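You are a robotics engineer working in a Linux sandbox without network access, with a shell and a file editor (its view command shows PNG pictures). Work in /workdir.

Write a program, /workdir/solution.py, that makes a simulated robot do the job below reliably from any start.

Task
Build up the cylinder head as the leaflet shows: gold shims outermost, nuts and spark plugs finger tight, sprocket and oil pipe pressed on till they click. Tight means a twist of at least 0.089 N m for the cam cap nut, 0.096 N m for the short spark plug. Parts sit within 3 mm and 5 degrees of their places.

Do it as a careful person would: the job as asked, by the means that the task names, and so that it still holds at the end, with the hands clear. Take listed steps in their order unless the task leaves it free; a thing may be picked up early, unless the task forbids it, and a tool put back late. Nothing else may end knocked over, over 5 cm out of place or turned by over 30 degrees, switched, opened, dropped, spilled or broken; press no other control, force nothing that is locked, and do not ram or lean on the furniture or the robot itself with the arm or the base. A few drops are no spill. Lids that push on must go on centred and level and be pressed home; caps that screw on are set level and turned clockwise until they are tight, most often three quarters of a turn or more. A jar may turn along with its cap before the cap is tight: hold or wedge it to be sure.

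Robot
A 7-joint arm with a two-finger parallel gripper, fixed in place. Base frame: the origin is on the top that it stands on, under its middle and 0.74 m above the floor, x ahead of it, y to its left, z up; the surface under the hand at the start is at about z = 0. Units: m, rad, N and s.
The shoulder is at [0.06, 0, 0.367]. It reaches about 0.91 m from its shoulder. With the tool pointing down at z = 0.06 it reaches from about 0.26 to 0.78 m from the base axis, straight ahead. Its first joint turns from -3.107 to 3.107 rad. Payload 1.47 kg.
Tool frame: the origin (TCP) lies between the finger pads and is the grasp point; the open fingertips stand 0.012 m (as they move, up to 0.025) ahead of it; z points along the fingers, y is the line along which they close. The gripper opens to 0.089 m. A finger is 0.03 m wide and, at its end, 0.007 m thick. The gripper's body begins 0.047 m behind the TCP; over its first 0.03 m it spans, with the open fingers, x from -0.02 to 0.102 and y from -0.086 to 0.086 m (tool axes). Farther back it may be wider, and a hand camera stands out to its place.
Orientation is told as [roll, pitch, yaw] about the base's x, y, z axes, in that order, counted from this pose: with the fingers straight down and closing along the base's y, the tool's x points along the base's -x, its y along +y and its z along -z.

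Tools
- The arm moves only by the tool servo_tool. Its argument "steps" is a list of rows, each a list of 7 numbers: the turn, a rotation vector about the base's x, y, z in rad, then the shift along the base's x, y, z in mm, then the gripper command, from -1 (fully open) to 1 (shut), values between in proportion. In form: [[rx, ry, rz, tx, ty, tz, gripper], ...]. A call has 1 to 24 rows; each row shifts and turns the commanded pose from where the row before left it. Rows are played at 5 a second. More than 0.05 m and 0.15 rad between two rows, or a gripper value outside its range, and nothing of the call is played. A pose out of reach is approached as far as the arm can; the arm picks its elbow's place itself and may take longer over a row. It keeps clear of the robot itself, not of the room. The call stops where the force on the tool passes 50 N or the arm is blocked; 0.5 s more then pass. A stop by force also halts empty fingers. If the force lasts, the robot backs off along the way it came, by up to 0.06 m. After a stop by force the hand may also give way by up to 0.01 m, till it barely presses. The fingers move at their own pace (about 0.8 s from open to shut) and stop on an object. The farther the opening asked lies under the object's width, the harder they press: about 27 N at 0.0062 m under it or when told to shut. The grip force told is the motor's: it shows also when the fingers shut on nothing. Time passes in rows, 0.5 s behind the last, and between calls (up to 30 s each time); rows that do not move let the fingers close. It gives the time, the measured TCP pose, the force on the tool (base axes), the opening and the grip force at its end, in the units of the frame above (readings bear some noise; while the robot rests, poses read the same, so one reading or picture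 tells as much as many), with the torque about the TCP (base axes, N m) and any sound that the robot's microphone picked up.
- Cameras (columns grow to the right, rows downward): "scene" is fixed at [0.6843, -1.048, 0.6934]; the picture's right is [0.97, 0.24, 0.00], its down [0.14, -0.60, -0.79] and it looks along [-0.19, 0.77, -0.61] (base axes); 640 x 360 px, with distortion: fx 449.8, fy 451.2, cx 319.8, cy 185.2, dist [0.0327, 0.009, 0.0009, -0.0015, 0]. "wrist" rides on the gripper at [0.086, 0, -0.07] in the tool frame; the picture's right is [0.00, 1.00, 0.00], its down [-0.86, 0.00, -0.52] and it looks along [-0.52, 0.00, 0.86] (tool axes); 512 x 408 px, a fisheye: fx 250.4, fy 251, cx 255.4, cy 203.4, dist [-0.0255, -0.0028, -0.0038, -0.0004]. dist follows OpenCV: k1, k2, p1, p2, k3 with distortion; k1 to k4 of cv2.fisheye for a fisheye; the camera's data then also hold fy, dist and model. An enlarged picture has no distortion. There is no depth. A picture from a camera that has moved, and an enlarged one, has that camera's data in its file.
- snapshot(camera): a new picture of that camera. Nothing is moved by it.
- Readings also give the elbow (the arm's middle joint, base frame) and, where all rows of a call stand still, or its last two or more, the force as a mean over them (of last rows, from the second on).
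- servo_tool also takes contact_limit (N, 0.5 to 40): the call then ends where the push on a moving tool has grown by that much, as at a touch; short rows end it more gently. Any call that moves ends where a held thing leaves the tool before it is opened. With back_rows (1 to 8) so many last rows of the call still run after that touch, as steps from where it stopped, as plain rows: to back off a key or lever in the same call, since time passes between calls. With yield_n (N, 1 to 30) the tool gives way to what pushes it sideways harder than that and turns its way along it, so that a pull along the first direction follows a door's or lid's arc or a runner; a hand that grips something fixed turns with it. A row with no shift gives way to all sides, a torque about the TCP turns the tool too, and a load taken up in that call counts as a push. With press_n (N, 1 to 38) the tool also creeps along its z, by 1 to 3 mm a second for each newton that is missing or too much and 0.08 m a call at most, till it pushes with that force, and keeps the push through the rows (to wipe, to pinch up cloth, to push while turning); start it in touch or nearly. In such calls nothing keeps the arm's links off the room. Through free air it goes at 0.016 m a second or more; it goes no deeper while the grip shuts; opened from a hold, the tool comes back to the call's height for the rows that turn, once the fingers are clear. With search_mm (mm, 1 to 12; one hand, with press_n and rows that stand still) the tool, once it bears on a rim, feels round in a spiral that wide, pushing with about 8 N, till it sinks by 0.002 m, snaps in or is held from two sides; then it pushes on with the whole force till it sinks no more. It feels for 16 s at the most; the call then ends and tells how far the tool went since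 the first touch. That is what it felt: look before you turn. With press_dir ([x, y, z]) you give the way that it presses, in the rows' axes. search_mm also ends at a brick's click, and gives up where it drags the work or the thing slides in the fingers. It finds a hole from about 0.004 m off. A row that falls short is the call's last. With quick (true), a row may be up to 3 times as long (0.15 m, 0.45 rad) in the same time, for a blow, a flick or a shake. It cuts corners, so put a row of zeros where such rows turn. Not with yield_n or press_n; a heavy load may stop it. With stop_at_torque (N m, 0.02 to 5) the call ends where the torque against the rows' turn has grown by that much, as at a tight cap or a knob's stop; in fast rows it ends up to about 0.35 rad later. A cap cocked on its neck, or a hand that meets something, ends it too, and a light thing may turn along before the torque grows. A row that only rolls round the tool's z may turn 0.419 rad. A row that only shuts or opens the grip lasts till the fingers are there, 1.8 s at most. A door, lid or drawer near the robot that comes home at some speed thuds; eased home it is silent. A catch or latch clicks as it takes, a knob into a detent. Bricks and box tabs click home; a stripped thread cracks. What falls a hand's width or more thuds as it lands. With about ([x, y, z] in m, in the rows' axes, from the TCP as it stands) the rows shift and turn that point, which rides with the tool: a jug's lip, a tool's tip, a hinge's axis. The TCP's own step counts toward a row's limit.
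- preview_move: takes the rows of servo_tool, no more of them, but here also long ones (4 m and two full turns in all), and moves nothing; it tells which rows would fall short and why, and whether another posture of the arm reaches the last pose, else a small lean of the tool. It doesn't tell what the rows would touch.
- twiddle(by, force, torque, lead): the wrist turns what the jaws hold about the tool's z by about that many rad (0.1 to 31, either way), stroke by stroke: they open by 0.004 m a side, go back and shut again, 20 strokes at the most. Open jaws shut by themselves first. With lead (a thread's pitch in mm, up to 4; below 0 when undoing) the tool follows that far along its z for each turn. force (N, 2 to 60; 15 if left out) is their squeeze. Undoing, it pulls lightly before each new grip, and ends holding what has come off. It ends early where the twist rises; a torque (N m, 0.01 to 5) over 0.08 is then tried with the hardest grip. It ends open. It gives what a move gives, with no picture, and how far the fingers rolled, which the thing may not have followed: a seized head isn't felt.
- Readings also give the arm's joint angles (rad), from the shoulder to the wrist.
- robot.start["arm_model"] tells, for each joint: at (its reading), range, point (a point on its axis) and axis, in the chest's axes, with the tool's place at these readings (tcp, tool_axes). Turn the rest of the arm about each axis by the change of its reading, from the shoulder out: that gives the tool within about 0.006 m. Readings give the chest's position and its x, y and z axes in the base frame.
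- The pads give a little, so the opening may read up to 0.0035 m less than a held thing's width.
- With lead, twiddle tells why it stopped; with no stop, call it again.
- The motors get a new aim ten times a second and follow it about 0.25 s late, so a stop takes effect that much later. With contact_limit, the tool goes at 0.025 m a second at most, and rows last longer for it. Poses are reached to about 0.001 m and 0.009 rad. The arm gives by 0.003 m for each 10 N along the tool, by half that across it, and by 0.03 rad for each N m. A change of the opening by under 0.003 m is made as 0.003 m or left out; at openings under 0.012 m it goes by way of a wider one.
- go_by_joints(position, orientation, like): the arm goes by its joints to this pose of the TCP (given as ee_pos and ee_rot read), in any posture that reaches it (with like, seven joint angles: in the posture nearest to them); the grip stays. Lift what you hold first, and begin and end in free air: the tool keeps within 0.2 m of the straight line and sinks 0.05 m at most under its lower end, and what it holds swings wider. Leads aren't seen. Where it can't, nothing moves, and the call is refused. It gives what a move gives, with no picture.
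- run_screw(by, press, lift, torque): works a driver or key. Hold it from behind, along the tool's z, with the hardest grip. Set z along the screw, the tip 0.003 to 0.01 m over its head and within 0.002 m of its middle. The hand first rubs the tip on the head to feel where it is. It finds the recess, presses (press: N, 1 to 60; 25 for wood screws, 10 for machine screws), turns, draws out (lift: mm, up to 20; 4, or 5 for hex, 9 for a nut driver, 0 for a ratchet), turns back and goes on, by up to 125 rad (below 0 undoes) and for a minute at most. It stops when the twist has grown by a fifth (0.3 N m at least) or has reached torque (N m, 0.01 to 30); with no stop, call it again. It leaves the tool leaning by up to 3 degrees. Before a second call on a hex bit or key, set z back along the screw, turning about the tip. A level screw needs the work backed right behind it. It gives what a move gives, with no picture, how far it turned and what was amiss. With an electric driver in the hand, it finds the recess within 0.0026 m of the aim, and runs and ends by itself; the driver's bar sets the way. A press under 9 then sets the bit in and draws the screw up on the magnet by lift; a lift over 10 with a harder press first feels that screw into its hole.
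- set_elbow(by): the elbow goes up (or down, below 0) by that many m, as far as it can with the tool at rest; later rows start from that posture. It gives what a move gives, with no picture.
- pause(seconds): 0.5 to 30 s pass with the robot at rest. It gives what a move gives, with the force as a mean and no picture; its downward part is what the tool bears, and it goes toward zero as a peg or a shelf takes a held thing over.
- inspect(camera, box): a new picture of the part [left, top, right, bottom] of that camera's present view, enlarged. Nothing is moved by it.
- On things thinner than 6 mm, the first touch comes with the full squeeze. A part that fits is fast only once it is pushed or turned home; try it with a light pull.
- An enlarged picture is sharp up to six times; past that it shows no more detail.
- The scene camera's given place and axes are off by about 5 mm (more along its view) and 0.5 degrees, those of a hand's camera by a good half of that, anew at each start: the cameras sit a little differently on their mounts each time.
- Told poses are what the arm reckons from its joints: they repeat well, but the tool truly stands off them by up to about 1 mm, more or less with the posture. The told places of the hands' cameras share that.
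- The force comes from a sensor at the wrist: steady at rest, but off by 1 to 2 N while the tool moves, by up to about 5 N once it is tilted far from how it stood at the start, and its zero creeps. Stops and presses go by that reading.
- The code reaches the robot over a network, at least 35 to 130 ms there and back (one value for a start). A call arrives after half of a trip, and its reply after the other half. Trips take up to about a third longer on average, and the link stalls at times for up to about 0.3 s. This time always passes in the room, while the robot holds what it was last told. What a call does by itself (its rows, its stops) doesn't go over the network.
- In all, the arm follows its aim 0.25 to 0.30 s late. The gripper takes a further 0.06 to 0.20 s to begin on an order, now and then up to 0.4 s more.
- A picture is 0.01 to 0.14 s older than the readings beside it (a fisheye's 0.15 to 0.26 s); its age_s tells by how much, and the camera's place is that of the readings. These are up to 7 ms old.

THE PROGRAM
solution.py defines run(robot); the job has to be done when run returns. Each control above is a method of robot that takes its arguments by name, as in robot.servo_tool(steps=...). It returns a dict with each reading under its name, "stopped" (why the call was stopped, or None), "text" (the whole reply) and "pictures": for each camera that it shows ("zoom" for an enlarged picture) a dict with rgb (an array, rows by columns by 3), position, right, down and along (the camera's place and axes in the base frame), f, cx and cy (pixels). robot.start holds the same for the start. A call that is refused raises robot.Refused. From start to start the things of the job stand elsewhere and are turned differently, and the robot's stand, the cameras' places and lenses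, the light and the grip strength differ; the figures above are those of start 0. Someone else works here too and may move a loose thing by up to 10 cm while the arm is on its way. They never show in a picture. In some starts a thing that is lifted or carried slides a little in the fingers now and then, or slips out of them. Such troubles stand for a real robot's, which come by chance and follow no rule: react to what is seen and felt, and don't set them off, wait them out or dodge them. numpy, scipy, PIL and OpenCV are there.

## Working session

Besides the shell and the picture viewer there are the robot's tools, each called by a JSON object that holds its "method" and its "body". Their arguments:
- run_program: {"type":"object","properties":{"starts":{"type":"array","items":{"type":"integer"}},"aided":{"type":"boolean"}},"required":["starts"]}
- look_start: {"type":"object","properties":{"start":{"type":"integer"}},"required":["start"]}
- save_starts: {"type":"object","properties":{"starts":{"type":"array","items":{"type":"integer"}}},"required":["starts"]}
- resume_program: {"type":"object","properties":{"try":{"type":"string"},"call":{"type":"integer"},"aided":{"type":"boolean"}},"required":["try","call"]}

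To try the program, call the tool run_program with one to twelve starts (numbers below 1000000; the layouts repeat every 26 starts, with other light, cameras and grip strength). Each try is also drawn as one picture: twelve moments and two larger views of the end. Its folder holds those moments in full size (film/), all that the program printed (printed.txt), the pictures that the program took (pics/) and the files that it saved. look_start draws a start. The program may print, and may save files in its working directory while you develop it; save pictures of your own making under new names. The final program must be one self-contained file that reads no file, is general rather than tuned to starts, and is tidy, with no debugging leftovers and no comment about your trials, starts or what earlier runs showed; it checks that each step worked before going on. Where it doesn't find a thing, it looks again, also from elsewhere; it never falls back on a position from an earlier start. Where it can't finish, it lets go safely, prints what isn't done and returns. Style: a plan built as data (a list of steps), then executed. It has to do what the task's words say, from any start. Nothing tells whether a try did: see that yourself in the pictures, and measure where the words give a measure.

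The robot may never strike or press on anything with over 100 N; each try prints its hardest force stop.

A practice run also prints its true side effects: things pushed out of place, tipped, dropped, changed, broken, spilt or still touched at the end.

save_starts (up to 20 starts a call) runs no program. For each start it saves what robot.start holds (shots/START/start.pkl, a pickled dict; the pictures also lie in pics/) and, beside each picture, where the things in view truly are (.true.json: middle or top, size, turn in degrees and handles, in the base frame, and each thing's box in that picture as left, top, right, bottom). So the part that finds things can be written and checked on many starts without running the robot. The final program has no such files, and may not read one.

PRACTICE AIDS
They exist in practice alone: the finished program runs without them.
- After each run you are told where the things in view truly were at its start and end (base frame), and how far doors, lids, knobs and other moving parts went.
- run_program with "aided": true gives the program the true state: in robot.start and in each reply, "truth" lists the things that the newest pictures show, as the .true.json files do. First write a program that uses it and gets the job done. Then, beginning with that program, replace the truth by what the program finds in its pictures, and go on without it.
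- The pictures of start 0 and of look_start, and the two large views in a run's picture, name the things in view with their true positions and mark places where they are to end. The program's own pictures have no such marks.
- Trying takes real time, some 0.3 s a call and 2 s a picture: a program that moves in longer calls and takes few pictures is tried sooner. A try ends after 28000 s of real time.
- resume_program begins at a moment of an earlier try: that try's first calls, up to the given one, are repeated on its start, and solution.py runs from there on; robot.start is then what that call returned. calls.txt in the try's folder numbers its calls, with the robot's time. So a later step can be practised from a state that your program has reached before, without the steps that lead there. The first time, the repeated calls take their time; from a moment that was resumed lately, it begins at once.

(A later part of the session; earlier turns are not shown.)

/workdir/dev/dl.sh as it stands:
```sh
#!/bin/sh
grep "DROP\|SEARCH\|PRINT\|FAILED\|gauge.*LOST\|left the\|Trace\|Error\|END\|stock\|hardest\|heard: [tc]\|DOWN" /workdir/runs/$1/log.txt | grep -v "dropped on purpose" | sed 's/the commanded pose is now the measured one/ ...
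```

```bash
cd /workdir; awk '$1>=560 && $1<=600' runs/036_start65/log.txt | sed 's/the commanded pose is now the measured one//' | cut -c1-220 ; awk '$1>=570 && $1<=600' runs/036_start65/joints.txt | cut -c1-100; cat src/40_hand.py | sed -n '38,264p'
```

```text
 560.2   set down 0.59/0.67/0.58/0.49/0.54/0.67/0.54/0.46
 560.2 PLAN camshaft at (0, 0) (19.0,131.6,75.1)z0.00 seat c0.1 w17 0/0 o27 > 0/0 o27 at (0.0,-0.0,121.7) 2s
 567.1    said ['out of reach, approached as far as the arm can: row 1'] at (424.2,63.0,173.1) F (-0.2,0.1,0.6) w27.3
 571.2   route [4, 16] 0.61 0.32 -0.21 3.04 -0.00 -0.56 0.18 pred -1.31 0.13 0.32 2.55 -0.09 0.47 0.66 is -0.15 0.87 -1.18 2.07 -2.12 -0.97 2.81 room 50
 571.2   track True 0.66 len1150 moved (-0.3,-1.0,0.0)  TRUE-est(0.5,0.8,-0.1) t90
 575.7   grip w17.7 0.61 dhand(0.4,-0.1,0.0) (0.0,0.1,0.1)  TRUE-est(0.8,0.3,-0.2) t90
 577.1   unwind -0.13 0.85 -1.19 2.07 -2.14 -0.98 2.83
 586.1 PRINT camshaft at (0, 0): it found no way there; nothing moved
 588.5   unwind 0.45 0.45 -1.56 1.81 -2.55 -1.13 2.60
 591.5   set down 
 591.5 PRINT camshaft at (0, 0): it found no way there; nothing moved
 593.7   unwind 0.46 0.43 -1.55 1.81 -2.57 -1.12 2.62
 596.9   set down 
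 596.9 PRINT camshaft at (0, 0): it found no way there; nothing moved
 599.2   unwind 0.45 0.44 -1.55 1.81 -2.55 -1.13 2.61
571.2 (276.3,-319.6,132.6) -0.15 0.87 -1.18 2.07 -2.12 -0.97 2.81 [0.287, -0.083, 0.5411]
572.2 (277.7,-319.7,132.6) -0.15 0.87 -1.18 2.07 -2.11 -0.97 2.81 [0.287, -0.083, 0.5411]
574.5 (276.9,-319.7,92.0) -0.21 0.92 -1.08 2.08 -2.03 -0.90 2.75 [0.2931, -0.0959, 0.5251]
575.7 (277.2,-319.6,92.1) -0.21 0.92 -1.08 2.08 -2.03 -0.90 2.75 [0.2939, -0.0961, 0.5239]
577.1 (276.7,-319.8,142.0) -0.13 0.85 -1.19 2.07 -2.14 -0.98 2.83 [0.2851, -0.0801, 0.5449]
583.3 (284.3,-330.0,181.9) -0.11 0.85 -1.27 1.98 -2.20 -1.08 2.90 [0.2829, -0.075, 0.55]
584.1 (290.8,-340.0,223.0) -0.10 0.84 -1.33 1.89 -2.25 -1.19 2.95 [0.2801, -0.0741, 0.554]
586.1 (408.1,-521.3,265.0) -0.42 0.52 -0.85 1.93 -1.54 -0.39 2.20 [0.205, -0.1079, 0.6041]
588.5 (377.8,-275.9,369.0) 0.45 0.45 -1.56 1.81 -2.55 -1.13 2.60 [0.1971, 0.009, 0.631]
589.6 (388.3,-286.2,357.7) 0.18 0.59 -1.37 1.64 -2.49 -1.29 2.59 [0.2382, -0.0201, 0.605]
591.5 (567.7,-409.9,413.4) -0.10 0.38 -0.93 1.77 -1.68 -0.50 1.76 [0.1929, -0.0559, 0.6272]
593.7 (377.9,-276.1,369.5) 0.46 0.43 -1.55 1.81 -2.57 -1.12 2.62 [0.1932, 0.007, 0.6331]
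595.0 (389.0,-285.7,357.5) 0.18 0.58 -1.35 1.64 -2.50 -1.28 2.60 [0.2361, -0.019, 0.6071]
596.9 (569.1,-405.3,414.3) -0.10 0.37 -0.92 1.77 -1.71 -0.48 1.78 [0.1901, -0.0551, 0.6292]
599.2 (378.4,-276.2,369.7) 0.45 0.44 -1.55 1.81 -2.55 -1.13 2.61 [0.196, 0.008, 0.6321]
def hand_boxes(narrow, wide):
    """Boxes (low corner, high corner) around the hand while its opening lies between the two."""
    tip, back, a, b = finger_reach(narrow), finger_reach(wide) - 43, narrow / 2, wide / 2
    fingers = [((-15, a, back), (15, b + 7, tip)), ((-11, a, back), (11, b + 12.5, tip - 6)),
               ((-14, a, -50), (14, b + 22, tip - 41)), ((-14, a, -90), (14, min(b + 45, 78), tip - 50))]
    mirrored = [((lo[0], -hi[1], lo[2]), (hi[0], -lo[1], hi[2])) for lo, hi in fingers]
    body = [((-22, -54, -62), (22, 54, -47)), ((-30, -54, -85), (30, 54, -60)), ((-38, -54, -150), (38, 54, -80)),
            ((66, -22, -108), (106, 22, -52)), ((30, -10, -125), (80, 10, -78)), ((-62, -25, -125), (-30, 25, -70)),
            ((-45, -45, -295), (45, 45, -150))]
    return np.array(fingers + mirrored + body, float)


@lru_cache
def fingers_shape(opening):
    boxes = hand_boxes(opening, opening)[:10] + [[-0.7], [0.7]]
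    return Shape([box(*b.T) for b in boxes], spacing=50)


class Kinematics:
    def __init__(self, start):
        model = start["arm_model"]
        chest = pose(np.array(start["chest position"]) * 1000, np.array(start["chest axes"]).T)
        self.zero, self.limits = np.array(model["at"]), np.array(model["range"])
        self.points = apply(chest, np.array(model["point"]) * 1000)
        self.axes = unit(np.array(model["axis"]) @ chest[:3, :3].T)
        self.tool = chest @ pose(np.array(model["tcp"]) * 1000, np.array(model["tool_axes"]).T)
        self.shoulder = self.points[1]
        upper, fore = np.linalg.norm(self.points[[3, 4]] - self.points[[1, 3]], axis=1)
        self.span = upper + fore

    def forward(self, joints):
        """The tool's pose, a point on each joint's axis, and how the tool moves with each joint."""
        turns = Rotation.from_rotvec(self.axes * (joints - self.zero)[:, None]).as_matrix()
        frames = [np.eye(4)]
        for point, R in zip(self.points, turns):
            frames.append(frames[-1] @ pose(point - R @ point, R))
        tool, frames = frames[-1] @ self.tool, np.array(frames[:-1])
        points = np.einsum("kij,kj->ki", frames[:, :3, :3], self.points) + frames[:, :3, 3]
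        axes = np.einsum("kij,kj->ki", frames[:, :3, :3], self.axes)
        return tool, points, np.vstack([np.cross(axes, tool[:3, 3] - points).T, LEVER * axes.T])

    def slack(self, joints):
        return np.minimum(joints - self.limits[:, 0], self.limits[:, 1] - joints)

    def swivel(self, joints):
        """How far the elbow has swung aside from the top."""
        _, shoulder, _, elbow, wrist, *_ = self.forward(joints)[1]
        a, b = (unit(np.cross(wrist - shoulder, v)) for v in (elbow - shoulder, EZ))
        return np.arccos(np.clip(a @ b, -1, 1))

    def servoed(self, joints, T):
        """The joints after the tool has gone on to a pose near by: they move as little as they can."""
        for _ in range(3):
            tool, _, J = self.forward(joints)
            joints = joints + J.T @ np.linalg.solve(J @ J.T + 25 * np.eye(6), pose_error(tool, T))
        return joints

    def raised(self, joints):
        """The joints after the elbow has gone up with the tool at rest."""
        T = self.forward(joints)[0]
        for _ in range(40):
            idle = 0.12 * np.linalg.svd(self.forward(joints)[2])[2][-1]
            lower, higher = (self.forward(joints + s * idle)[1][3, 2] for s in (-1, 1))
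            if abs(higher - lower) < 3 or self.slack(joints).min() < 0:
                break
            joints = self.servoed(joints + np.sign(higher - lower) * idle, T)
        return joints

    def outward(self, point):
        return heading_of(point - self.shoulder)

    def wrist_offset(self, T):
        return (apply(T, (0, 0, -200)) - self.shoulder)[:2]

    def kept_out(self, T, nearest):
        offset = self.wrist_offset(T)
        return shift(*(unit(offset) * max(0, nearest - np.linalg.norm(offset)))) @ T

    def roll_between(self, A, B, last_joint):
        """The turn about the tool's z from A to B, the way round that the last joint, at its present angle, allows."""
        roll = shortest_roll(A, B)
        a, b = (self.nearest_joints(T)[0] for T in (A, B))
        wanted = b[6] - last_joint - wrap(a[6] - last_joint) - wrap(b[0] - a[0])
        return wanted + wrap(roll - wanted)

    def stretch(self, T):
        """Roughly how far the wrist is from the shoulder, as a share of the arm's length."""
        z = T[..., :3, 2]
        flange = T[..., :3, 3] - 247 * z - self.shoulder
        across = flange - (flange * z).sum(-1, keepdims=True) * z
        return np.linalg.norm(flange - 76 * unit(across), axis=-1) / self.span

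    def nearest_joints(self, T):
        """Joint angles with the elbow up, and by how much they miss the pose."""
        q = np.array([heading_of(self.wrist_offset(T)), 0.3, 0, 1.7, 0, 1.0, 0])
        q[6] = shortest_roll(self.forward(q)[0], T)
        for _ in range(40):
            tool, _, J = self.forward(q)
            error = np.r_[pose_error(tool, T), -10 * q[2], -3 * q[4]]
            J = np.vstack([J, 10 * np.eye(7)[2], 3 * np.eye(7)[4]])
            step = np.linalg.solve(J.T @ J + 60 * np.eye(7), J.T @ error)
            q += step * min(1, 0.5 / max(np.abs(step).max(), 1e-9))
            if np.abs(step).max() < 3e-3:
                break
        q[6] = wrap(q[6])
        return q, np.linalg.norm(error[:6])

    def solve(self, T):
        """Joint angles with room to spare in every joint, or None."""
        if self.stretch(T) > FULL_STRETCH or np.linalg.norm(self.wrist_offset(T)) < NEAREST_WRIST:
            return None
        q, miss = self.nearest_joints(T)
        return q if miss < 2 and (self.slack(q) > (0.1, 0.1, 0.1, 0.06, 0.1, 0.1, 0.06)).all() else None


class Hand:
    """Moves the tool and keeps the newest readings. `aim` is the pose last commanded."""

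    def __init__(self, robot):
        self.robot = robot
        self.arm = Kinematics(robot.start)
        self.lens = robot.start["pictures"]["wrist"]
        self.mounting = np.eye(4)
        self.command = -1.0
        self.heard_click = False
        self.read(robot.start)
        self.aim = self.tool

    def read(self, reply):
        self.tool = pose(np.array(reply["ee_pos"]) * 1000, Rotation.from_euler("xyz", reply["ee_rot"]).as_matrix()) @ TOOL_AT_ZERO
        self.joints = np.array(reply["joint angles"])
        self.opening = reply["opening"] * 1000
        self.force = np.array(reply["contact_force"])
        self.text = reply["text"]
        self.heard_click |= bool(re.search("heard:.*(snap|click)", self.text))
        self.stopped = bool(reply["stopped"]) or "out of reach" in self.text
        if "held thing left the tool" in self.text:
            self.aim = self.tool
            raise Setback("it slipped out of the fingers")

    def follow(self, path, rests=0, **options):
        """Plays one row for each pose. Tells whether the last one was reached without a stop."""
        path = [T for A, B in zip([self.aim] + path, path) for T in between(A, B, 49.5, stride=0.149)]
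        path += (path[-1:] or [self.aim]) * rests
        for start in range(0, len(path), 24):
            rows = []
            for T in path[start:start + 24]:
                rows.append([*map(float, rotvec_between(self.aim, T)), *map(float, T[:3, 3] - self.aim[:3, 3]), self.command])
                self.aim = T
            self.read(self.robot.servo_tool(steps=rows, **options))
            if self.stopped:
                self.aim = self.tool
                return False
        return True

    def line(self, goal, pace=45.0, rests=0, **options):
        return self.follow(between(self.aim, goal, pace), rests, **options)

    def settle(self, goal):
        """In free air: makes up for what the commanded pose has drifted from the measured one."""
        if distance(self.tool, self.aim) > 1.5 or np.linalg.norm(rotvec_between(self.tool, self.aim)) > 0.012:
            self.aim = self.tool
            self.line(goal, rests=1)

    def by_joints(self, joints):
        goal = self.arm.forward(joints)[0]
        angles = Rotation.from_matrix((goal @ inv(TOOL_AT_ZERO))[:3, :3]).as_euler("xyz")
        self.read(self.robot.go_by_joints(position=(goal[:3, 3] / 1000).tolist(), orientation=angles.tolist(), like=joints.tolist()))
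        self.aim = self.tool

    def raise_elbow(self):
        self.read(self.robot.set_elbow(by=0.3))
        self.aim = self.tool

    def advance(self, goal, pace, force):
        """Goes to the goal unless something holds the tool up; a mere brush doesn't end the move."""
        for _ in range(4):
            before = self.tool
            if self.line(goal, pace, contact_limit=force) or distance(self.tool, before) < 1 or distance(self.tool, goal) < 1:
                break

    def ease(self, free_force):
        """Gives way until the force is as it was in free air."""
        for _ in range(3):
            push = self.force - free_force
            if np.linalg.norm(push) > 3:
                self.line(pose(push / 3.3) @ self.aim, 5, rests=1)

    def set_opening(self, opening):
        self.command = grip_command(opening)
        self.follow([], rests=1)

    def twiddle(self, angle, torque, lead):
        """Tells how far the fingers rolled, and whether the twist ended it. The jaws are left open."""
        self.read(self.robot.twiddle(by=angle, force=15, torque=torque, lead=lead))
        self.aim, self.command = self.tool, grip_command(self.opening)
        rolled = re.search(r"fingers rolled: (-?[\d.]+)", self.text)
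        return float(rolled[1]) if rolled else 0.0, "rose to the torque" in self.text

    def picture(self, point, radius):
        """An enlarged picture of the ball of that radius around the point."""
        local = apply(inv(self.tool @ CAMERA @ self.mounting), point)
        angle = np.arctan2(np.linalg.norm(local[:2]), local[2])
        bent = angle * (1 + sum(k * angle ** (2 * i + 2) for i, k in enumerate(self.lens["dist"])))
        middle = unit(local[:2]) * bent * self.lens["f"] + (self.lens["cx"], self.lens["cy"])
        half = max(36.0, self.lens["f"] * np.arctan(radius / np.linalg.norm(local)))
        size = np.array(self.lens["rgb"].shape[1::-1])
        middle = np.clip(middle, 20, size - 20)
        corners = np.clip([middle - half, middle + half], 0, size).round().ravel()
        reply = self.robot.inspect(camera="wrist", box=[int(c) for c in corners])
        view = View(reply["pictures"]["zoom"], self.mounting)
        view.tool = view.told @ inv(CAMERA)
        view.fingers = [(fingers_shape(round(self.opening)), view.tool)]
        return view


def shortest_roll(A, B):
    swung = turn(align(A[:3, 2], B[:3, 2])) @ A
    return heading_of(swung[:3, :3].T @ B[:3, 0])


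def between(A, B, pace=45.0, roll=None, parts=1, stride=0.14):
    """Poses from A to B, `parts` to a row: the tool's z swings straight over while the tool rolls about it."""
    swing, way = align(A[:3, 2], B[:3, 2]), B[:3, 3] - A[:3, 3]
    roll = shortest_roll(A, B) if roll is None else roll
    n = parts * (int(max(np.linalg.norm(way) / pace, np.hypot(roll, np.linalg.norm(swing)) / stride)) + 1)
    return [pose(A[:3, 3] + way * s, (turn(swing * s) @ A @ rot_z(roll * s))[:3, :3]) for s in np.arange(1, n + 1) / n]
```

```bash
cd /workdir; ls; ls src dev runs | head -150; wc -l src/*
```

```text
__pycache__
build.sh
dev
mont.py
pics
runs
shots
solution.py
src
start0
tab.py
v
dev:
arm1.py
devlog.py
dl.sh
drop.py
dropcfg.py
e1.py
e2.py
e3.py
e4.py
e5.py
e6.py
e7.py
e8.py
e_common.py
g1.py
g2.pkl
g2.py
g3.py
g4.py
g5.py
geo.py
inv18.py
lay.py
lg.sh
lib.py
mksub.py
mv.py
only.py
onlycfg.py
p1.py
p10.py
p11.py
p12.py
p13.py
p14.py
p15.py
p16.py
p17.py
p18.py
p19.py
p2.py
p20.py
p21.py
p22.py
p23.py
p3.py
p4.py
p5.py
p6.py
p7.py
p8.py
p9.py
par.sh
quick.py
stat.py
sub.py
subset.py
t1.py
t10.py
t11.py
t12.py
t13.py
t14.py
t15.py
t16.py
t17.py
t18.py
t19.py
t2.py
t20.py
t21.py
t22.py
t23.py
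t24.py
t25.py
t25d.py
t26.py
t27.py
t3.py
t30.py
t31.py
t32.py
t33.py
t4.py
t40.py
t41.py
t42.py
t43.py
t44.py
t45.py
t5.py
t50.py
t51.py
t52.py
t53.py
t54.py
t55.py
t6.py
t60.py
t61.py
t62.py
t63.py
t64.py
t65.py
t7.py
t70.py
t71.py
t72.py
t73.py
t74.py
t75.py
t76.py
t77.py
t78.py
t79.py
t8.py
t80.py
t81.py
t82.py
t83.py
t9.py
thr.py
trace.py
truth.py
x0.py
x1.py

runs:
003_start1
004_start1
005_start1
006_start1
007_start1
008_start1
009_start1
010_start1
011_start1
012_start1
013_start0
013_start15
013_start24
013_start3
013_start6
013_start8
014_start1
014_start10
014_start11
014_start12
014_start4
   213 src/10_geometry.py
    69 src/20_models.py
   157 src/25_kinds.py
   260 src/30_vision.py
   264 src/40_hand.py
   109 src/45_find.py
   148 src/47_parts.py
   186 src/50_bench.py
   302 src/55_scout.py
   277 src/60_grasp.py
   304 src/70_fitter.py
  2289 total
```

```bash
cd /workdir; cat src/50_bench*
```

```text
# ---------------------------------------------------------------- the bench: what stands where, and free ways

HAND_MARGINS = np.array([0, 0.3, 1, 2] * 2 + [2, 2, 2, 4, 2, 4, 6])
ARM_RADII = np.array([100, 95, 88, 80, 76, 76, 76, 68])     # from the elbow to the wrist, and at the flange
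UNIT_CUBE = box((0, 1), (0, 1), (0, 1)) > 0
ARM_BASE = Shape([rod(100, 330, 68, 12) + (60, 0, 0), box((-140, 142), (-135, 220), (0, 102))], spacing=10)


@dataclass(eq=False)
class Part:
    kind: Kind
    pose: np.ndarray
    fitted: bool = False    # on the head
    looks: int = 0          # how often it was examined where it now lies
    troubles: int = 0       # tries with it that came to nothing, and times set down
    screwed: float = 0.0    # how far it has been turned along its thread, mm

    @property
    def centre(self):
        return apply(self.pose, self.kind.shape.centre)


def corners_of(boxes):
    return np.where(UNIT_CUBE, boxes[:, 1:], boxes[:, :1]).reshape(-1, 3)


def touches(boxes, points, margins):
    points = points[(np.abs(points - (boxes.max((0, 1)) + boxes.min((0, 1))) / 2) < np.ptp(boxes, axis=(0, 1)) / 2 + 20).all(1)]
    x, y, z = points.T.copy()
    for (lo, hi), m in zip(boxes, margins):
        if ((z < hi[2] + m) & (z > lo[2] - m) & (x < hi[0] + m) & (x > lo[0] - m) & (y < hi[1] + m) & (y > lo[1] - m)).any():
            return True
    return False


class Bench:
    """The kit as last seen, and the hand's ways through it."""

    def __init__(self, hand):
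        self.hand, self.arm = hand, hand.arm
        self.head = np.eye(4)
        self.leaflet = None
        self.parts = []
        self.held, self.in_hand = None, None

    def move_head(self, head):
        for part in self.parts:
            if ground(apply(inv(self.head), part.centre)):
                part.pose = head @ inv(self.head) @ part.pose
        self.head = head

    def bodies(self, without=()):
        found = [(HEAD, self.head), (FIXTURES, self.head), (ARM_BASE, np.eye(4))] + [(LEAFLET, self.leaflet)] * (self.leaflet is not None)
        return found + [(part.kind.shape, part.pose) for part in self.parts if part is not self.held and part not in without]

    def obstacles(self, without=()):
        return np.vstack([apply(T, shape.skin) for shape, T in self.bodies(without) + [(PEGS, self.head)]]
                         + [apply(self.head, BOARD.points[BOARD.points[:, 2] > 14])])

    def height_over_ground(self, points):
        return np.minimum(BOARD.distance(apply(inv(self.head), points)), points[:, 2])

    def is_clear(self, tool, boxes, cloud, margin, headroom):
        """Whether the boxes that ride on the tool keep a margin from the cloud, and headroom over board and table."""
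        margins = np.append(HAND_MARGINS, 0)[:len(boxes)]
        if (self.height_over_ground(apply(tool, corners_of(boxes))) < np.repeat(margins + headroom, 8).clip(0)).any():
            return False
        return not touches(boxes, apply(inv(tool), cloud), (margins + margin).clip(0))

    def arm_room(self, joints, cloud):
        """The gap between the arm and the things on the bench, up to 50 mm."""
        points = self.arm.forward(joints)[1]
        links = np.vstack([np.linspace(points[3], points[4], 7), points[6]])
        high = cloud[(cloud[:, 2] > (links[:, 2] - ARM_RADII).min() - 50) & (np.hypot(cloud[:, 0] - 60, cloud[:, 1]) > 80)]
        return min((cdist(high, links) - ARM_RADII).min(initial=50), (links[:, 2] - ARM_RADII).min() - 10)

    def posture(self, tool, cloud):
        """Joint angles for the pose with the elbow up and the arm clear of the room, or None."""
        joints = self.arm.solve(tool)
        return joints if joints is not None and self.arm_room(joints, cloud) > 0 else None

    def hand_volume(self, opening=None):
        boxes = hand_boxes(*sorted((self.hand.opening, self.hand.opening if opening is None else opening)))
        if self.held:
            corners = apply(self.in_hand, self.held.kind.shape.corners)
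            boxes = np.vstack([boxes, [(corners.min(0), corners.max(0))]])
        return boxes

    def ways(self, goal):
        """Paths to the goal on which the hand is clear, the lowest first: a pose for each row."""
        start, cloud, boxes = self.hand.aim, self.obstacles(), self.hand_volume()
        likelier = self.arm.roll_between(start, goal, self.hand.joints[6])
        nearest = min(NEAREST_WRIST, *(np.linalg.norm(self.arm.wrist_offset(T)) for T in (start, goal)))
        floors = np.arange(min(start[2, 3], goal[2, 3]), 450, 20)
        for by_upright, roll, floor in itertools.product((False, True), (likelier, likelier - np.copysign(2 * PI, likelier)), floors):
            up, over = (shift(z=max(0, floor - T[2, 3])) @ T for T in (start, goal))
            across = between(up, over, 45, roll, parts=2)
            if by_upright:
                a, b = (turned_about(T, T[:3, 3], align(T[:3, 2], -EZ)) for T in (up, over))
                across = between(up, a, parts=2) + between(a, b, 45, roll + wrap(shortest_roll(a, b) - roll), 2) + between(b, over, parts=2)
            across = [self.arm.kept_out(T, nearest) for T in across]
            if all(self.is_clear(T, boxes, cloud, 8, 34) for T in [up] + across[::-1]):
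                rise = between(start, up) + [up] if floor > start[2, 3] else []
                yield rise + across[1::2] + ([over] + between(over, goal) if floor > goal[2, 3] else [])

    def legs(self, path):
        """The path, split where the elbow has to be raised; None if the arm can't follow it clear of the room."""
        arm, joints, cloud, legs = self.arm, self.hand.joints, self.obstacles(), [[]]
        least_room, least_slack = min(0, self.arm_room(joints, cloud)) - 5, min(0.05, arm.slack(joints).min()) - 0.02
        for T in path:
            onward = arm.servoed(joints, T)
            is_tight = self.arm_room(onward, cloud) < 50 or arm.slack(onward).min() < 0.1
            if arm.swivel(onward) > (0.35 if is_tight else 0.8) and np.abs((raised := arm.raised(joints)) - joints).max() > 0.2:
                onward = arm.servoed(raised, T)
                legs.append([])
            is_reached = np.linalg.norm(pose_error(arm.forward(onward)[0], T)) < 3
            if not is_reached or self.arm_room(onward, cloud) < least_room or arm.slack(onward).min() < least_slack:
                return None
            legs[-1].append(T)
            joints = onward
        return legs

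    def route(self, goal):
        return next(filter(None, map(self.legs, self.ways(goal))), None)

    def play(self, legs):
        if not legs:
            raise Setback("no free way")
        for k, leg in enumerate(legs):
            if k:
                self.hand.raise_elbow()
            if leg and not self.hand.follow(leg, rests=leg is legs[-1]):
                raise Setback("stopped on the way")

    def unwind(self):
        """Brings joints that have turned against each other back to the plain posture, high above the bench."""
        hand, arm, cloud, boxes = self.hand, self.arm, self.obstacles(), self.hand_volume()
        outward = arm.outward(hand.aim[:3, 3])
        side = wrap(heading_of(hand.aim[:, 1]) + PI / 2 - outward).clip(-2.5, 2.5)
        above = shift(*arm.shoulder[:2]) @ rot_z(outward) @ shift(450, 0, 345) @ downward(side)
        plain = arm.solve(above)
        for T in next(self.ways(above), []):
            hand.follow([T])
            if all(self.arm_room(q, cloud) > 10 and self.is_clear(arm.forward(q)[0], boxes, cloud, 40, 120)
                   for q in np.linspace(hand.joints, plain, 16)):
                break
        for joints in np.linspace(hand.joints, plain, 2 + int(np.abs(plain - hand.joints)[:6].max() / 1.1))[1:]:
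            hand.by_joints(joints)

    def make_opening(self, opening):
        """Sets the fingers, as far above their present place as they need room for it."""
        hand, cloud, boxes = self.hand, self.obstacles(), self.hand_volume(opening)
        lift = next((z for z in range(0, 300, 20) if self.is_clear(shift(z=z) @ hand.aim, boxes, cloud, 8, 34)), 0)
        if lift:
            self.play([between(hand.aim, shift(z=lift) @ hand.aim)])
        if abs(opening - hand.opening) < 3.5:   # the fingers make no small changes
            hand.set_opening(opening + 7)
        hand.set_opening(opening)

    def travel(self, goal, opening=None):
        hand = self.hand
        if opening is not None and abs(opening - hand.opening) > 0.7:
            self.make_opening(opening)
        if (np.abs(hand.joints[[2, 4]]) > (1.6, 2.4)).any() or not (legs := self.route(goal)):
            self.unwind()
            legs = self.route(goal)
        self.play(legs)
        hand.settle(goal)

    def viewpoint(self, point, away, side=0.0, slant=0.0):
        """A tool pose whose camera sees the point. `side` turns the camera's side away from outward,
        `slant` turns its sight from straight down toward that side; both give way where the arm needs it."""
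        cloud, boxes = self.obstacles(), self.hand_volume()
        choices = itertools.product((0, 0.5, -0.5, 1, -1), (0, 0.3, -0.3, 0.6, -0.6), (1, 1.3))
        for turned, leant, farther in sorted(choices, key=lambda c: abs(c[0]) + 1.2 * abs(c[1]) + 2 * c[2]):
            T = downward(self.arm.outward(point) + side + turned, BEST_SIGHT + slant + leant)
            T = pose(point - apply(T @ pose(CAMERA[:3, 3]) @ rot_y(-BEST_SIGHT), (0, 0, away * farther))) @ T
            if self.is_clear(T, boxes, cloud, 25, 40) and self.posture(T, cloud) is not None:
                return T
        raise Setback("no place to look from")

    def look(self, point, radius, away, side=0.0, slant=0.0):
        self.travel(self.viewpoint(point, away, side, slant))
        return self.hand.picture(point, radius)
```

```bash
cd /workdir; cat src/40_hand*
```

```text
# ---------------------------------------------------------------- the arm and its hand

FULL_OPENING = 88.8
TOOL_AT_ZERO = pose(rotation=np.diag([-1.0, 1, -1]))
CAMERA = pose((86.3, 0, -69.4), np.column_stack([(0, 1, 0), (-0.8553, 0, -0.5182), (-0.5182, 0, 0.8553)]))
BEST_SIGHT = 0.25      # the angle to the tool's z at which the camera's view is freest of the fingers
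NEAREST_WRIST = 205.0  # to the first joint's axis
FULL_STRETCH = 0.995
LEVER = 300.0          # the shift that counts as much as a turn of one rad


class Setback(Exception):
    """A try did not work, and another may."""


class DeadEnd(Exception):
    """No further try is of use."""


def downward(heading, tilt=0.0):
    """Fingers down, the camera's side toward `heading` and lifted by `tilt`."""
    return rot_z(heading) @ rot_y(-tilt) @ rot_x(PI)


def pose_error(T, goal):
    return np.r_[goal[:3, 3] - T[:3, 3], LEVER * rotvec_between(T, goal)]


def finger_reach(opening):
    return float(np.interp(opening, (35, 50, 70, FULL_OPENING), (25, 23.2, 19, 12.6)))


def grip_command(opening):
    return float(np.clip(1 - 2 * opening / FULL_OPENING, -1, 1))


def hand_boxes(narrow, wide):
    """Boxes (low corner, high corner) around the hand while its opening lies between the two."""
    tip, back, a, b = finger_reach(narrow), finger_reach(wide) - 43, narrow / 2, wide / 2
    fingers = [((-15, a, back), (15, b + 7, tip)), ((-11, a, back), (11, b + 12.5, tip - 6)),
               ((-14, a, -50), (14, b + 22, tip - 41)), ((-14, a, -90), (14, min(b + 45, 78), tip - 50))]
    mirrored = [((lo[0], -hi[1], lo[2]), (hi[0], -lo[1], hi[2])) for lo, hi in fingers]
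    body = [((-22, -54, -62), (22, 54, -47)), ((-30, -54, -85), (30, 54, -60)), ((-38, -54, -150), (38, 54, -80)),
            ((66, -22, -108), (106, 22, -52)), ((30, -10, -125), (80, 10, -78)), ((-62, -25, -125), (-30, 25, -70)),
            ((-45, -45, -295), (45, 45, -150))]
    return np.array(fingers + mirrored + body, float)


@lru_cache
def fingers_shape(opening):
    boxes = hand_boxes(opening, opening)[:10] + [[-0.7], [0.7]]
    return Shape([box(*b.T) for b in boxes], spacing=50)


class Kinematics:
    def __init__(self, start):
        model = start["arm_model"]
        chest = pose(np.array(start["chest position"]) * 1000, np.array(start["chest axes"]).T)
        self.zero, self.limits = np.array(model["at"]), np.array(model["range"])
        self.points = apply(chest, np.array(model["point"]) * 1000)
        self.axes = unit(np.array(model["axis"]) @ chest[:3, :3].T)
        self.tool = chest @ pose(np.array(model["tcp"]) * 1000, np.array(model["tool_axes"]).T)
        self.shoulder = self.points[1]
        upper, fore = np.linalg.norm(self.points[[3, 4]] - self.points[[1, 3]], axis=1)
        self.span = upper + fore

    def forward(self, joints):
        """The tool's pose, a point on each joint's axis, and how the tool moves with each joint."""
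        turns = Rotation.from_rotvec(self.axes * (joints - self.zero)[:, None]).as_matrix()
        frames = [np.eye(4)]
        for point, R in zip(self.points, turns):
            frames.append(frames[-1] @ pose(point - R @ point, R))
        tool, frames = frames[-1] @ self.tool, np.array(frames[:-1])
        points = np.einsum("kij,kj->ki", frames[:, :3, :3], self.points) + frames[:, :3, 3]
        axes = np.einsum("kij,kj->ki", frames[:, :3, :3], self.axes)
        return tool, points, np.vstack([np.cross(axes, tool[:3, 3] - points).T, LEVER * axes.T])

    def slack(self, joints):
        return np.minimum(joints - self.limits[:, 0], self.limits[:, 1] - joints)

    def swivel(self, joints):
        """How far the elbow has swung aside from the top."""
        _, shoulder, _, elbow, wrist, *_ = self.forward(joints)[1]
        a, b = (unit(np.cross(wrist - shoulder, v)) for v in (elbow - shoulder, EZ))
        return np.arccos(np.clip(a @ b, -1, 1))

    def servoed(self, joints, T):
        """The joints after the tool has gone on to a pose near by: they move as little as they can."""
        for _ in range(3):
            tool, _, J = self.forward(joints)
            joints = joints + J.T @ np.linalg.solve(J @ J.T + 25 * np.eye(6), pose_error(tool, T))
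        return joints

    def raised(self, joints):
        """The joints after the elbow has gone up with the tool at rest."""
        T = self.forward(joints)[0]
        for _ in range(40):
            idle = 0.12 * np.linalg.svd(self.forward(joints)[2])[2][-1]
            lower, higher = (self.forward(joints + s * idle)[1][3, 2] for s in (-1, 1))
            if abs(higher - lower) < 3 or self.slack(joints).min() < 0:
                break
            joints = self.servoed(joints + np.sign(higher - lower) * idle, T)
        return joints

    def outward(self, point):
        return heading_of(point - self.shoulder)

    def wrist_offset(self, T):
        return (apply(T, (0, 0, -200)) - self.shoulder)[:2]

    def kept_out(self, T, nearest):
        offset = self.wrist_offset(T)
        return shift(*(unit(offset) * max(0, nearest - np.linalg.norm(offset)))) @ T

    def roll_between(self, A, B, last_joint):
        """The turn about the tool's z from A to B, the way round that the last joint, at its present angle, allows."""
        roll = shortest_roll(A, B)
        a, b = (self.nearest_joints(T)[0] for T in (A, B))
        wanted = b[6] - last_joint - wrap(a[6] - last_joint) - wrap(b[0] - a[0])
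        return wanted + wrap(roll - wanted)

    def stretch(self, T):
        """Roughly how far the wrist is from the shoulder, as a share of the arm's length."""
        z = T[..., :3, 2]
        flange = T[..., :3, 3] - 247 * z - self.shoulder
        across = flange - (flange * z).sum(-1, keepdims=True) * z
        return np.linalg.norm(flange - 76 * unit(across), axis=-1) / self.span

    def nearest_joints(self, T):
        """Joint angles with the elbow up, and by how much they miss the pose."""
        q = np.array([heading_of(self.wrist_offset(T)), 0.3, 0, 1.7, 0, 1.0, 0])
        q[6] = shortest_roll(self.forward(q)[0], T)
        for _ in range(40):
            tool, _, J = self.forward(q)
            error = np.r_[pose_error(tool, T), -10 * q[2], -3 * q[4]]
            J = np.vstack([J, 10 * np.eye(7)[2], 3 * np.eye(7)[4]])
            step = np.linalg.solve(J.T @ J + 60 * np.eye(7), J.T @ error)
            q += step * min(1, 0.5 / max(np.abs(step).max(), 1e-9))
            if np.abs(step).max() < 3e-3:
                break
        q[6] = wrap(q[6])
        return q, np.linalg.norm(error[:6])

    def solve(self, T):
        """Joint angles with room to spare in every joint, or None."""
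        if self.stretch(T) > FULL_STRETCH or np.linalg.norm(self.wrist_offset(T)) < NEAREST_WRIST:
            return None
        q, miss = self.nearest_joints(T)
        return q if miss < 2 and (self.slack(q) > (0.1, 0.1, 0.1, 0.06, 0.1, 0.1, 0.06)).all() else None


class Hand:
    """Moves the tool and keeps the newest readings. `aim` is the pose last commanded."""

    def __init__(self, robot):
        self.robot = robot
        self.arm = Kinematics(robot.start)
        self.lens = robot.start["pictures"]["wrist"]
        self.mounting = np.eye(4)
        self.command = -1.0
        self.heard_click = False
        self.read(robot.start)
        self.aim = self.tool

    def read(self, reply):
        self.tool = pose(np.array(reply["ee_pos"]) * 1000, Rotation.from_euler("xyz", reply["ee_rot"]).as_matrix()) @ TOOL_AT_ZERO
        self.joints = np.array(reply["joint angles"])
        self.opening = reply["opening"] * 1000
        self.force = np.array(reply["contact_force"])
        self.text = reply["text"]
        self.heard_click |= bool(re.search("heard:.*(snap|click)", self.text))
        self.stopped = bool(reply["stopped"]) or "out of reach" in self.text
        if "held thing left the tool" in self.text:
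            self.aim = self.tool
            raise Setback("it slipped out of the fingers")

    def follow(self, path, rests=0, **options):
        """Plays one row for each pose. Tells whether the last one was reached without a stop."""
        path = [T for A, B in zip([self.aim] + path, path) for T in between(A, B, 49.5, stride=0.149)]
        path += (path[-1:] or [self.aim]) * rests
        for start in range(0, len(path), 24):
            rows = []
            for T in path[start:start + 24]:
                rows.append([*map(float, rotvec_between(self.aim, T)), *map(float, T[:3, 3] - self.aim[:3, 3]), self.command])
                self.aim = T
            self.read(self.robot.servo_tool(steps=rows, **options))
            if self.stopped:
                self.aim = self.tool
                return False
        return True

    def line(self, goal, pace=45.0, rests=0, **options):
        return self.follow(between(self.aim, goal, pace), rests, **options)

    def settle(self, goal):
        """In free air: makes up for what the commanded pose has drifted from the measured one."""
        if distance(self.tool, self.aim) > 1.5 or np.linalg.norm(rotvec_between(self.tool, self.aim)) > 0.012:
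            self.aim = self.tool
            self.line(goal, rests=1)

    def by_joints(self, joints):
        goal = self.arm.forward(joints)[0]
        angles = Rotation.from_matrix((goal @ inv(TOOL_AT_ZERO))[:3, :3]).as_euler("xyz")
        self.read(self.robot.go_by_joints(position=(goal[:3, 3] / 1000).tolist(), orientation=angles.tolist(), like=joints.tolist()))
        self.aim = self.tool

    def raise_elbow(self):
        self.read(self.robot.set_elbow(by=0.3))
        self.aim = self.tool

    def advance(self, goal, pace, force):
        """Goes to the goal unless something holds the tool up; a mere brush doesn't end the move."""
        for _ in range(4):
            before = self.tool
            if self.line(goal, pace, contact_limit=force) or distance(self.tool, before) < 1 or distance(self.tool, goal) < 1:
                break

    def ease(self, free_force):
        """Gives way until the force is as it was in free air."""
        for _ in range(3):
            push = self.force - free_force
            if np.linalg.norm(push) > 3:
                self.line(pose(push / 3.3) @ self.aim, 5, rests=1)

    def set_opening(self, opening):
        self.command = grip_command(opening)
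        self.follow([], rests=1)

    def twiddle(self, angle, torque, lead):
        """Tells how far the fingers rolled, and whether the twist ended it. The jaws are left open."""
        self.read(self.robot.twiddle(by=angle, force=15, torque=torque, lead=lead))
        self.aim, self.command = self.tool, grip_command(self.opening)
        rolled = re.search(r"fingers rolled: (-?[\d.]+)", self.text)
        return float(rolled[1]) if rolled else 0.0, "rose to the torque" in self.text

    def picture(self, point, radius):
        """An enlarged picture of the ball of that radius around the point."""
        local = apply(inv(self.tool @ CAMERA @ self.mounting), point)
        angle = np.arctan2(np.linalg.norm(local[:2]), local[2])
        bent = angle * (1 + sum(k * angle ** (2 * i + 2) for i, k in enumerate(self.lens["dist"])))
        middle = unit(local[:2]) * bent * self.lens["f"] + (self.lens["cx"], self.lens["cy"])
        half = max(36.0, self.lens["f"] * np.arctan(radius / np.linalg.norm(local)))
        size = np.array(self.lens["rgb"].shape[1::-1])
        middle = np.clip(middle, 20, size - 20)
        corners = np.clip([middle - half, middle + half], 0, size).round().ravel()
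        reply = self.robot.inspect(camera="wrist", box=[int(c) for c in corners])
        view = View(reply["pictures"]["zoom"], self.mounting)
        view.tool = view.told @ inv(CAMERA)
        view.fingers = [(fingers_shape(round(self.opening)), view.tool)]
        return view


def shortest_roll(A, B):
    swung = turn(align(A[:3, 2], B[:3, 2])) @ A
    return heading_of(swung[:3, :3].T @ B[:3, 0])


def between(A, B, pace=45.0, roll=None, parts=1, stride=0.14):
    """Poses from A to B, `parts` to a row: the tool's z swings straight over while the tool rolls about it."""
    swing, way = align(A[:3, 2], B[:3, 2]), B[:3, 3] - A[:3, 3]
    roll = shortest_roll(A, B) if roll is None else roll
    n = parts * (int(max(np.linalg.norm(way) / pace, np.hypot(roll, np.linalg.norm(swing)) / stride)) + 1)
    return [pose(A[:3, 3] + way * s, (turn(swing * s) @ A @ rot_z(roll * s))[:3, :3]) for s in np.arange(1, n + 1) / n]
```

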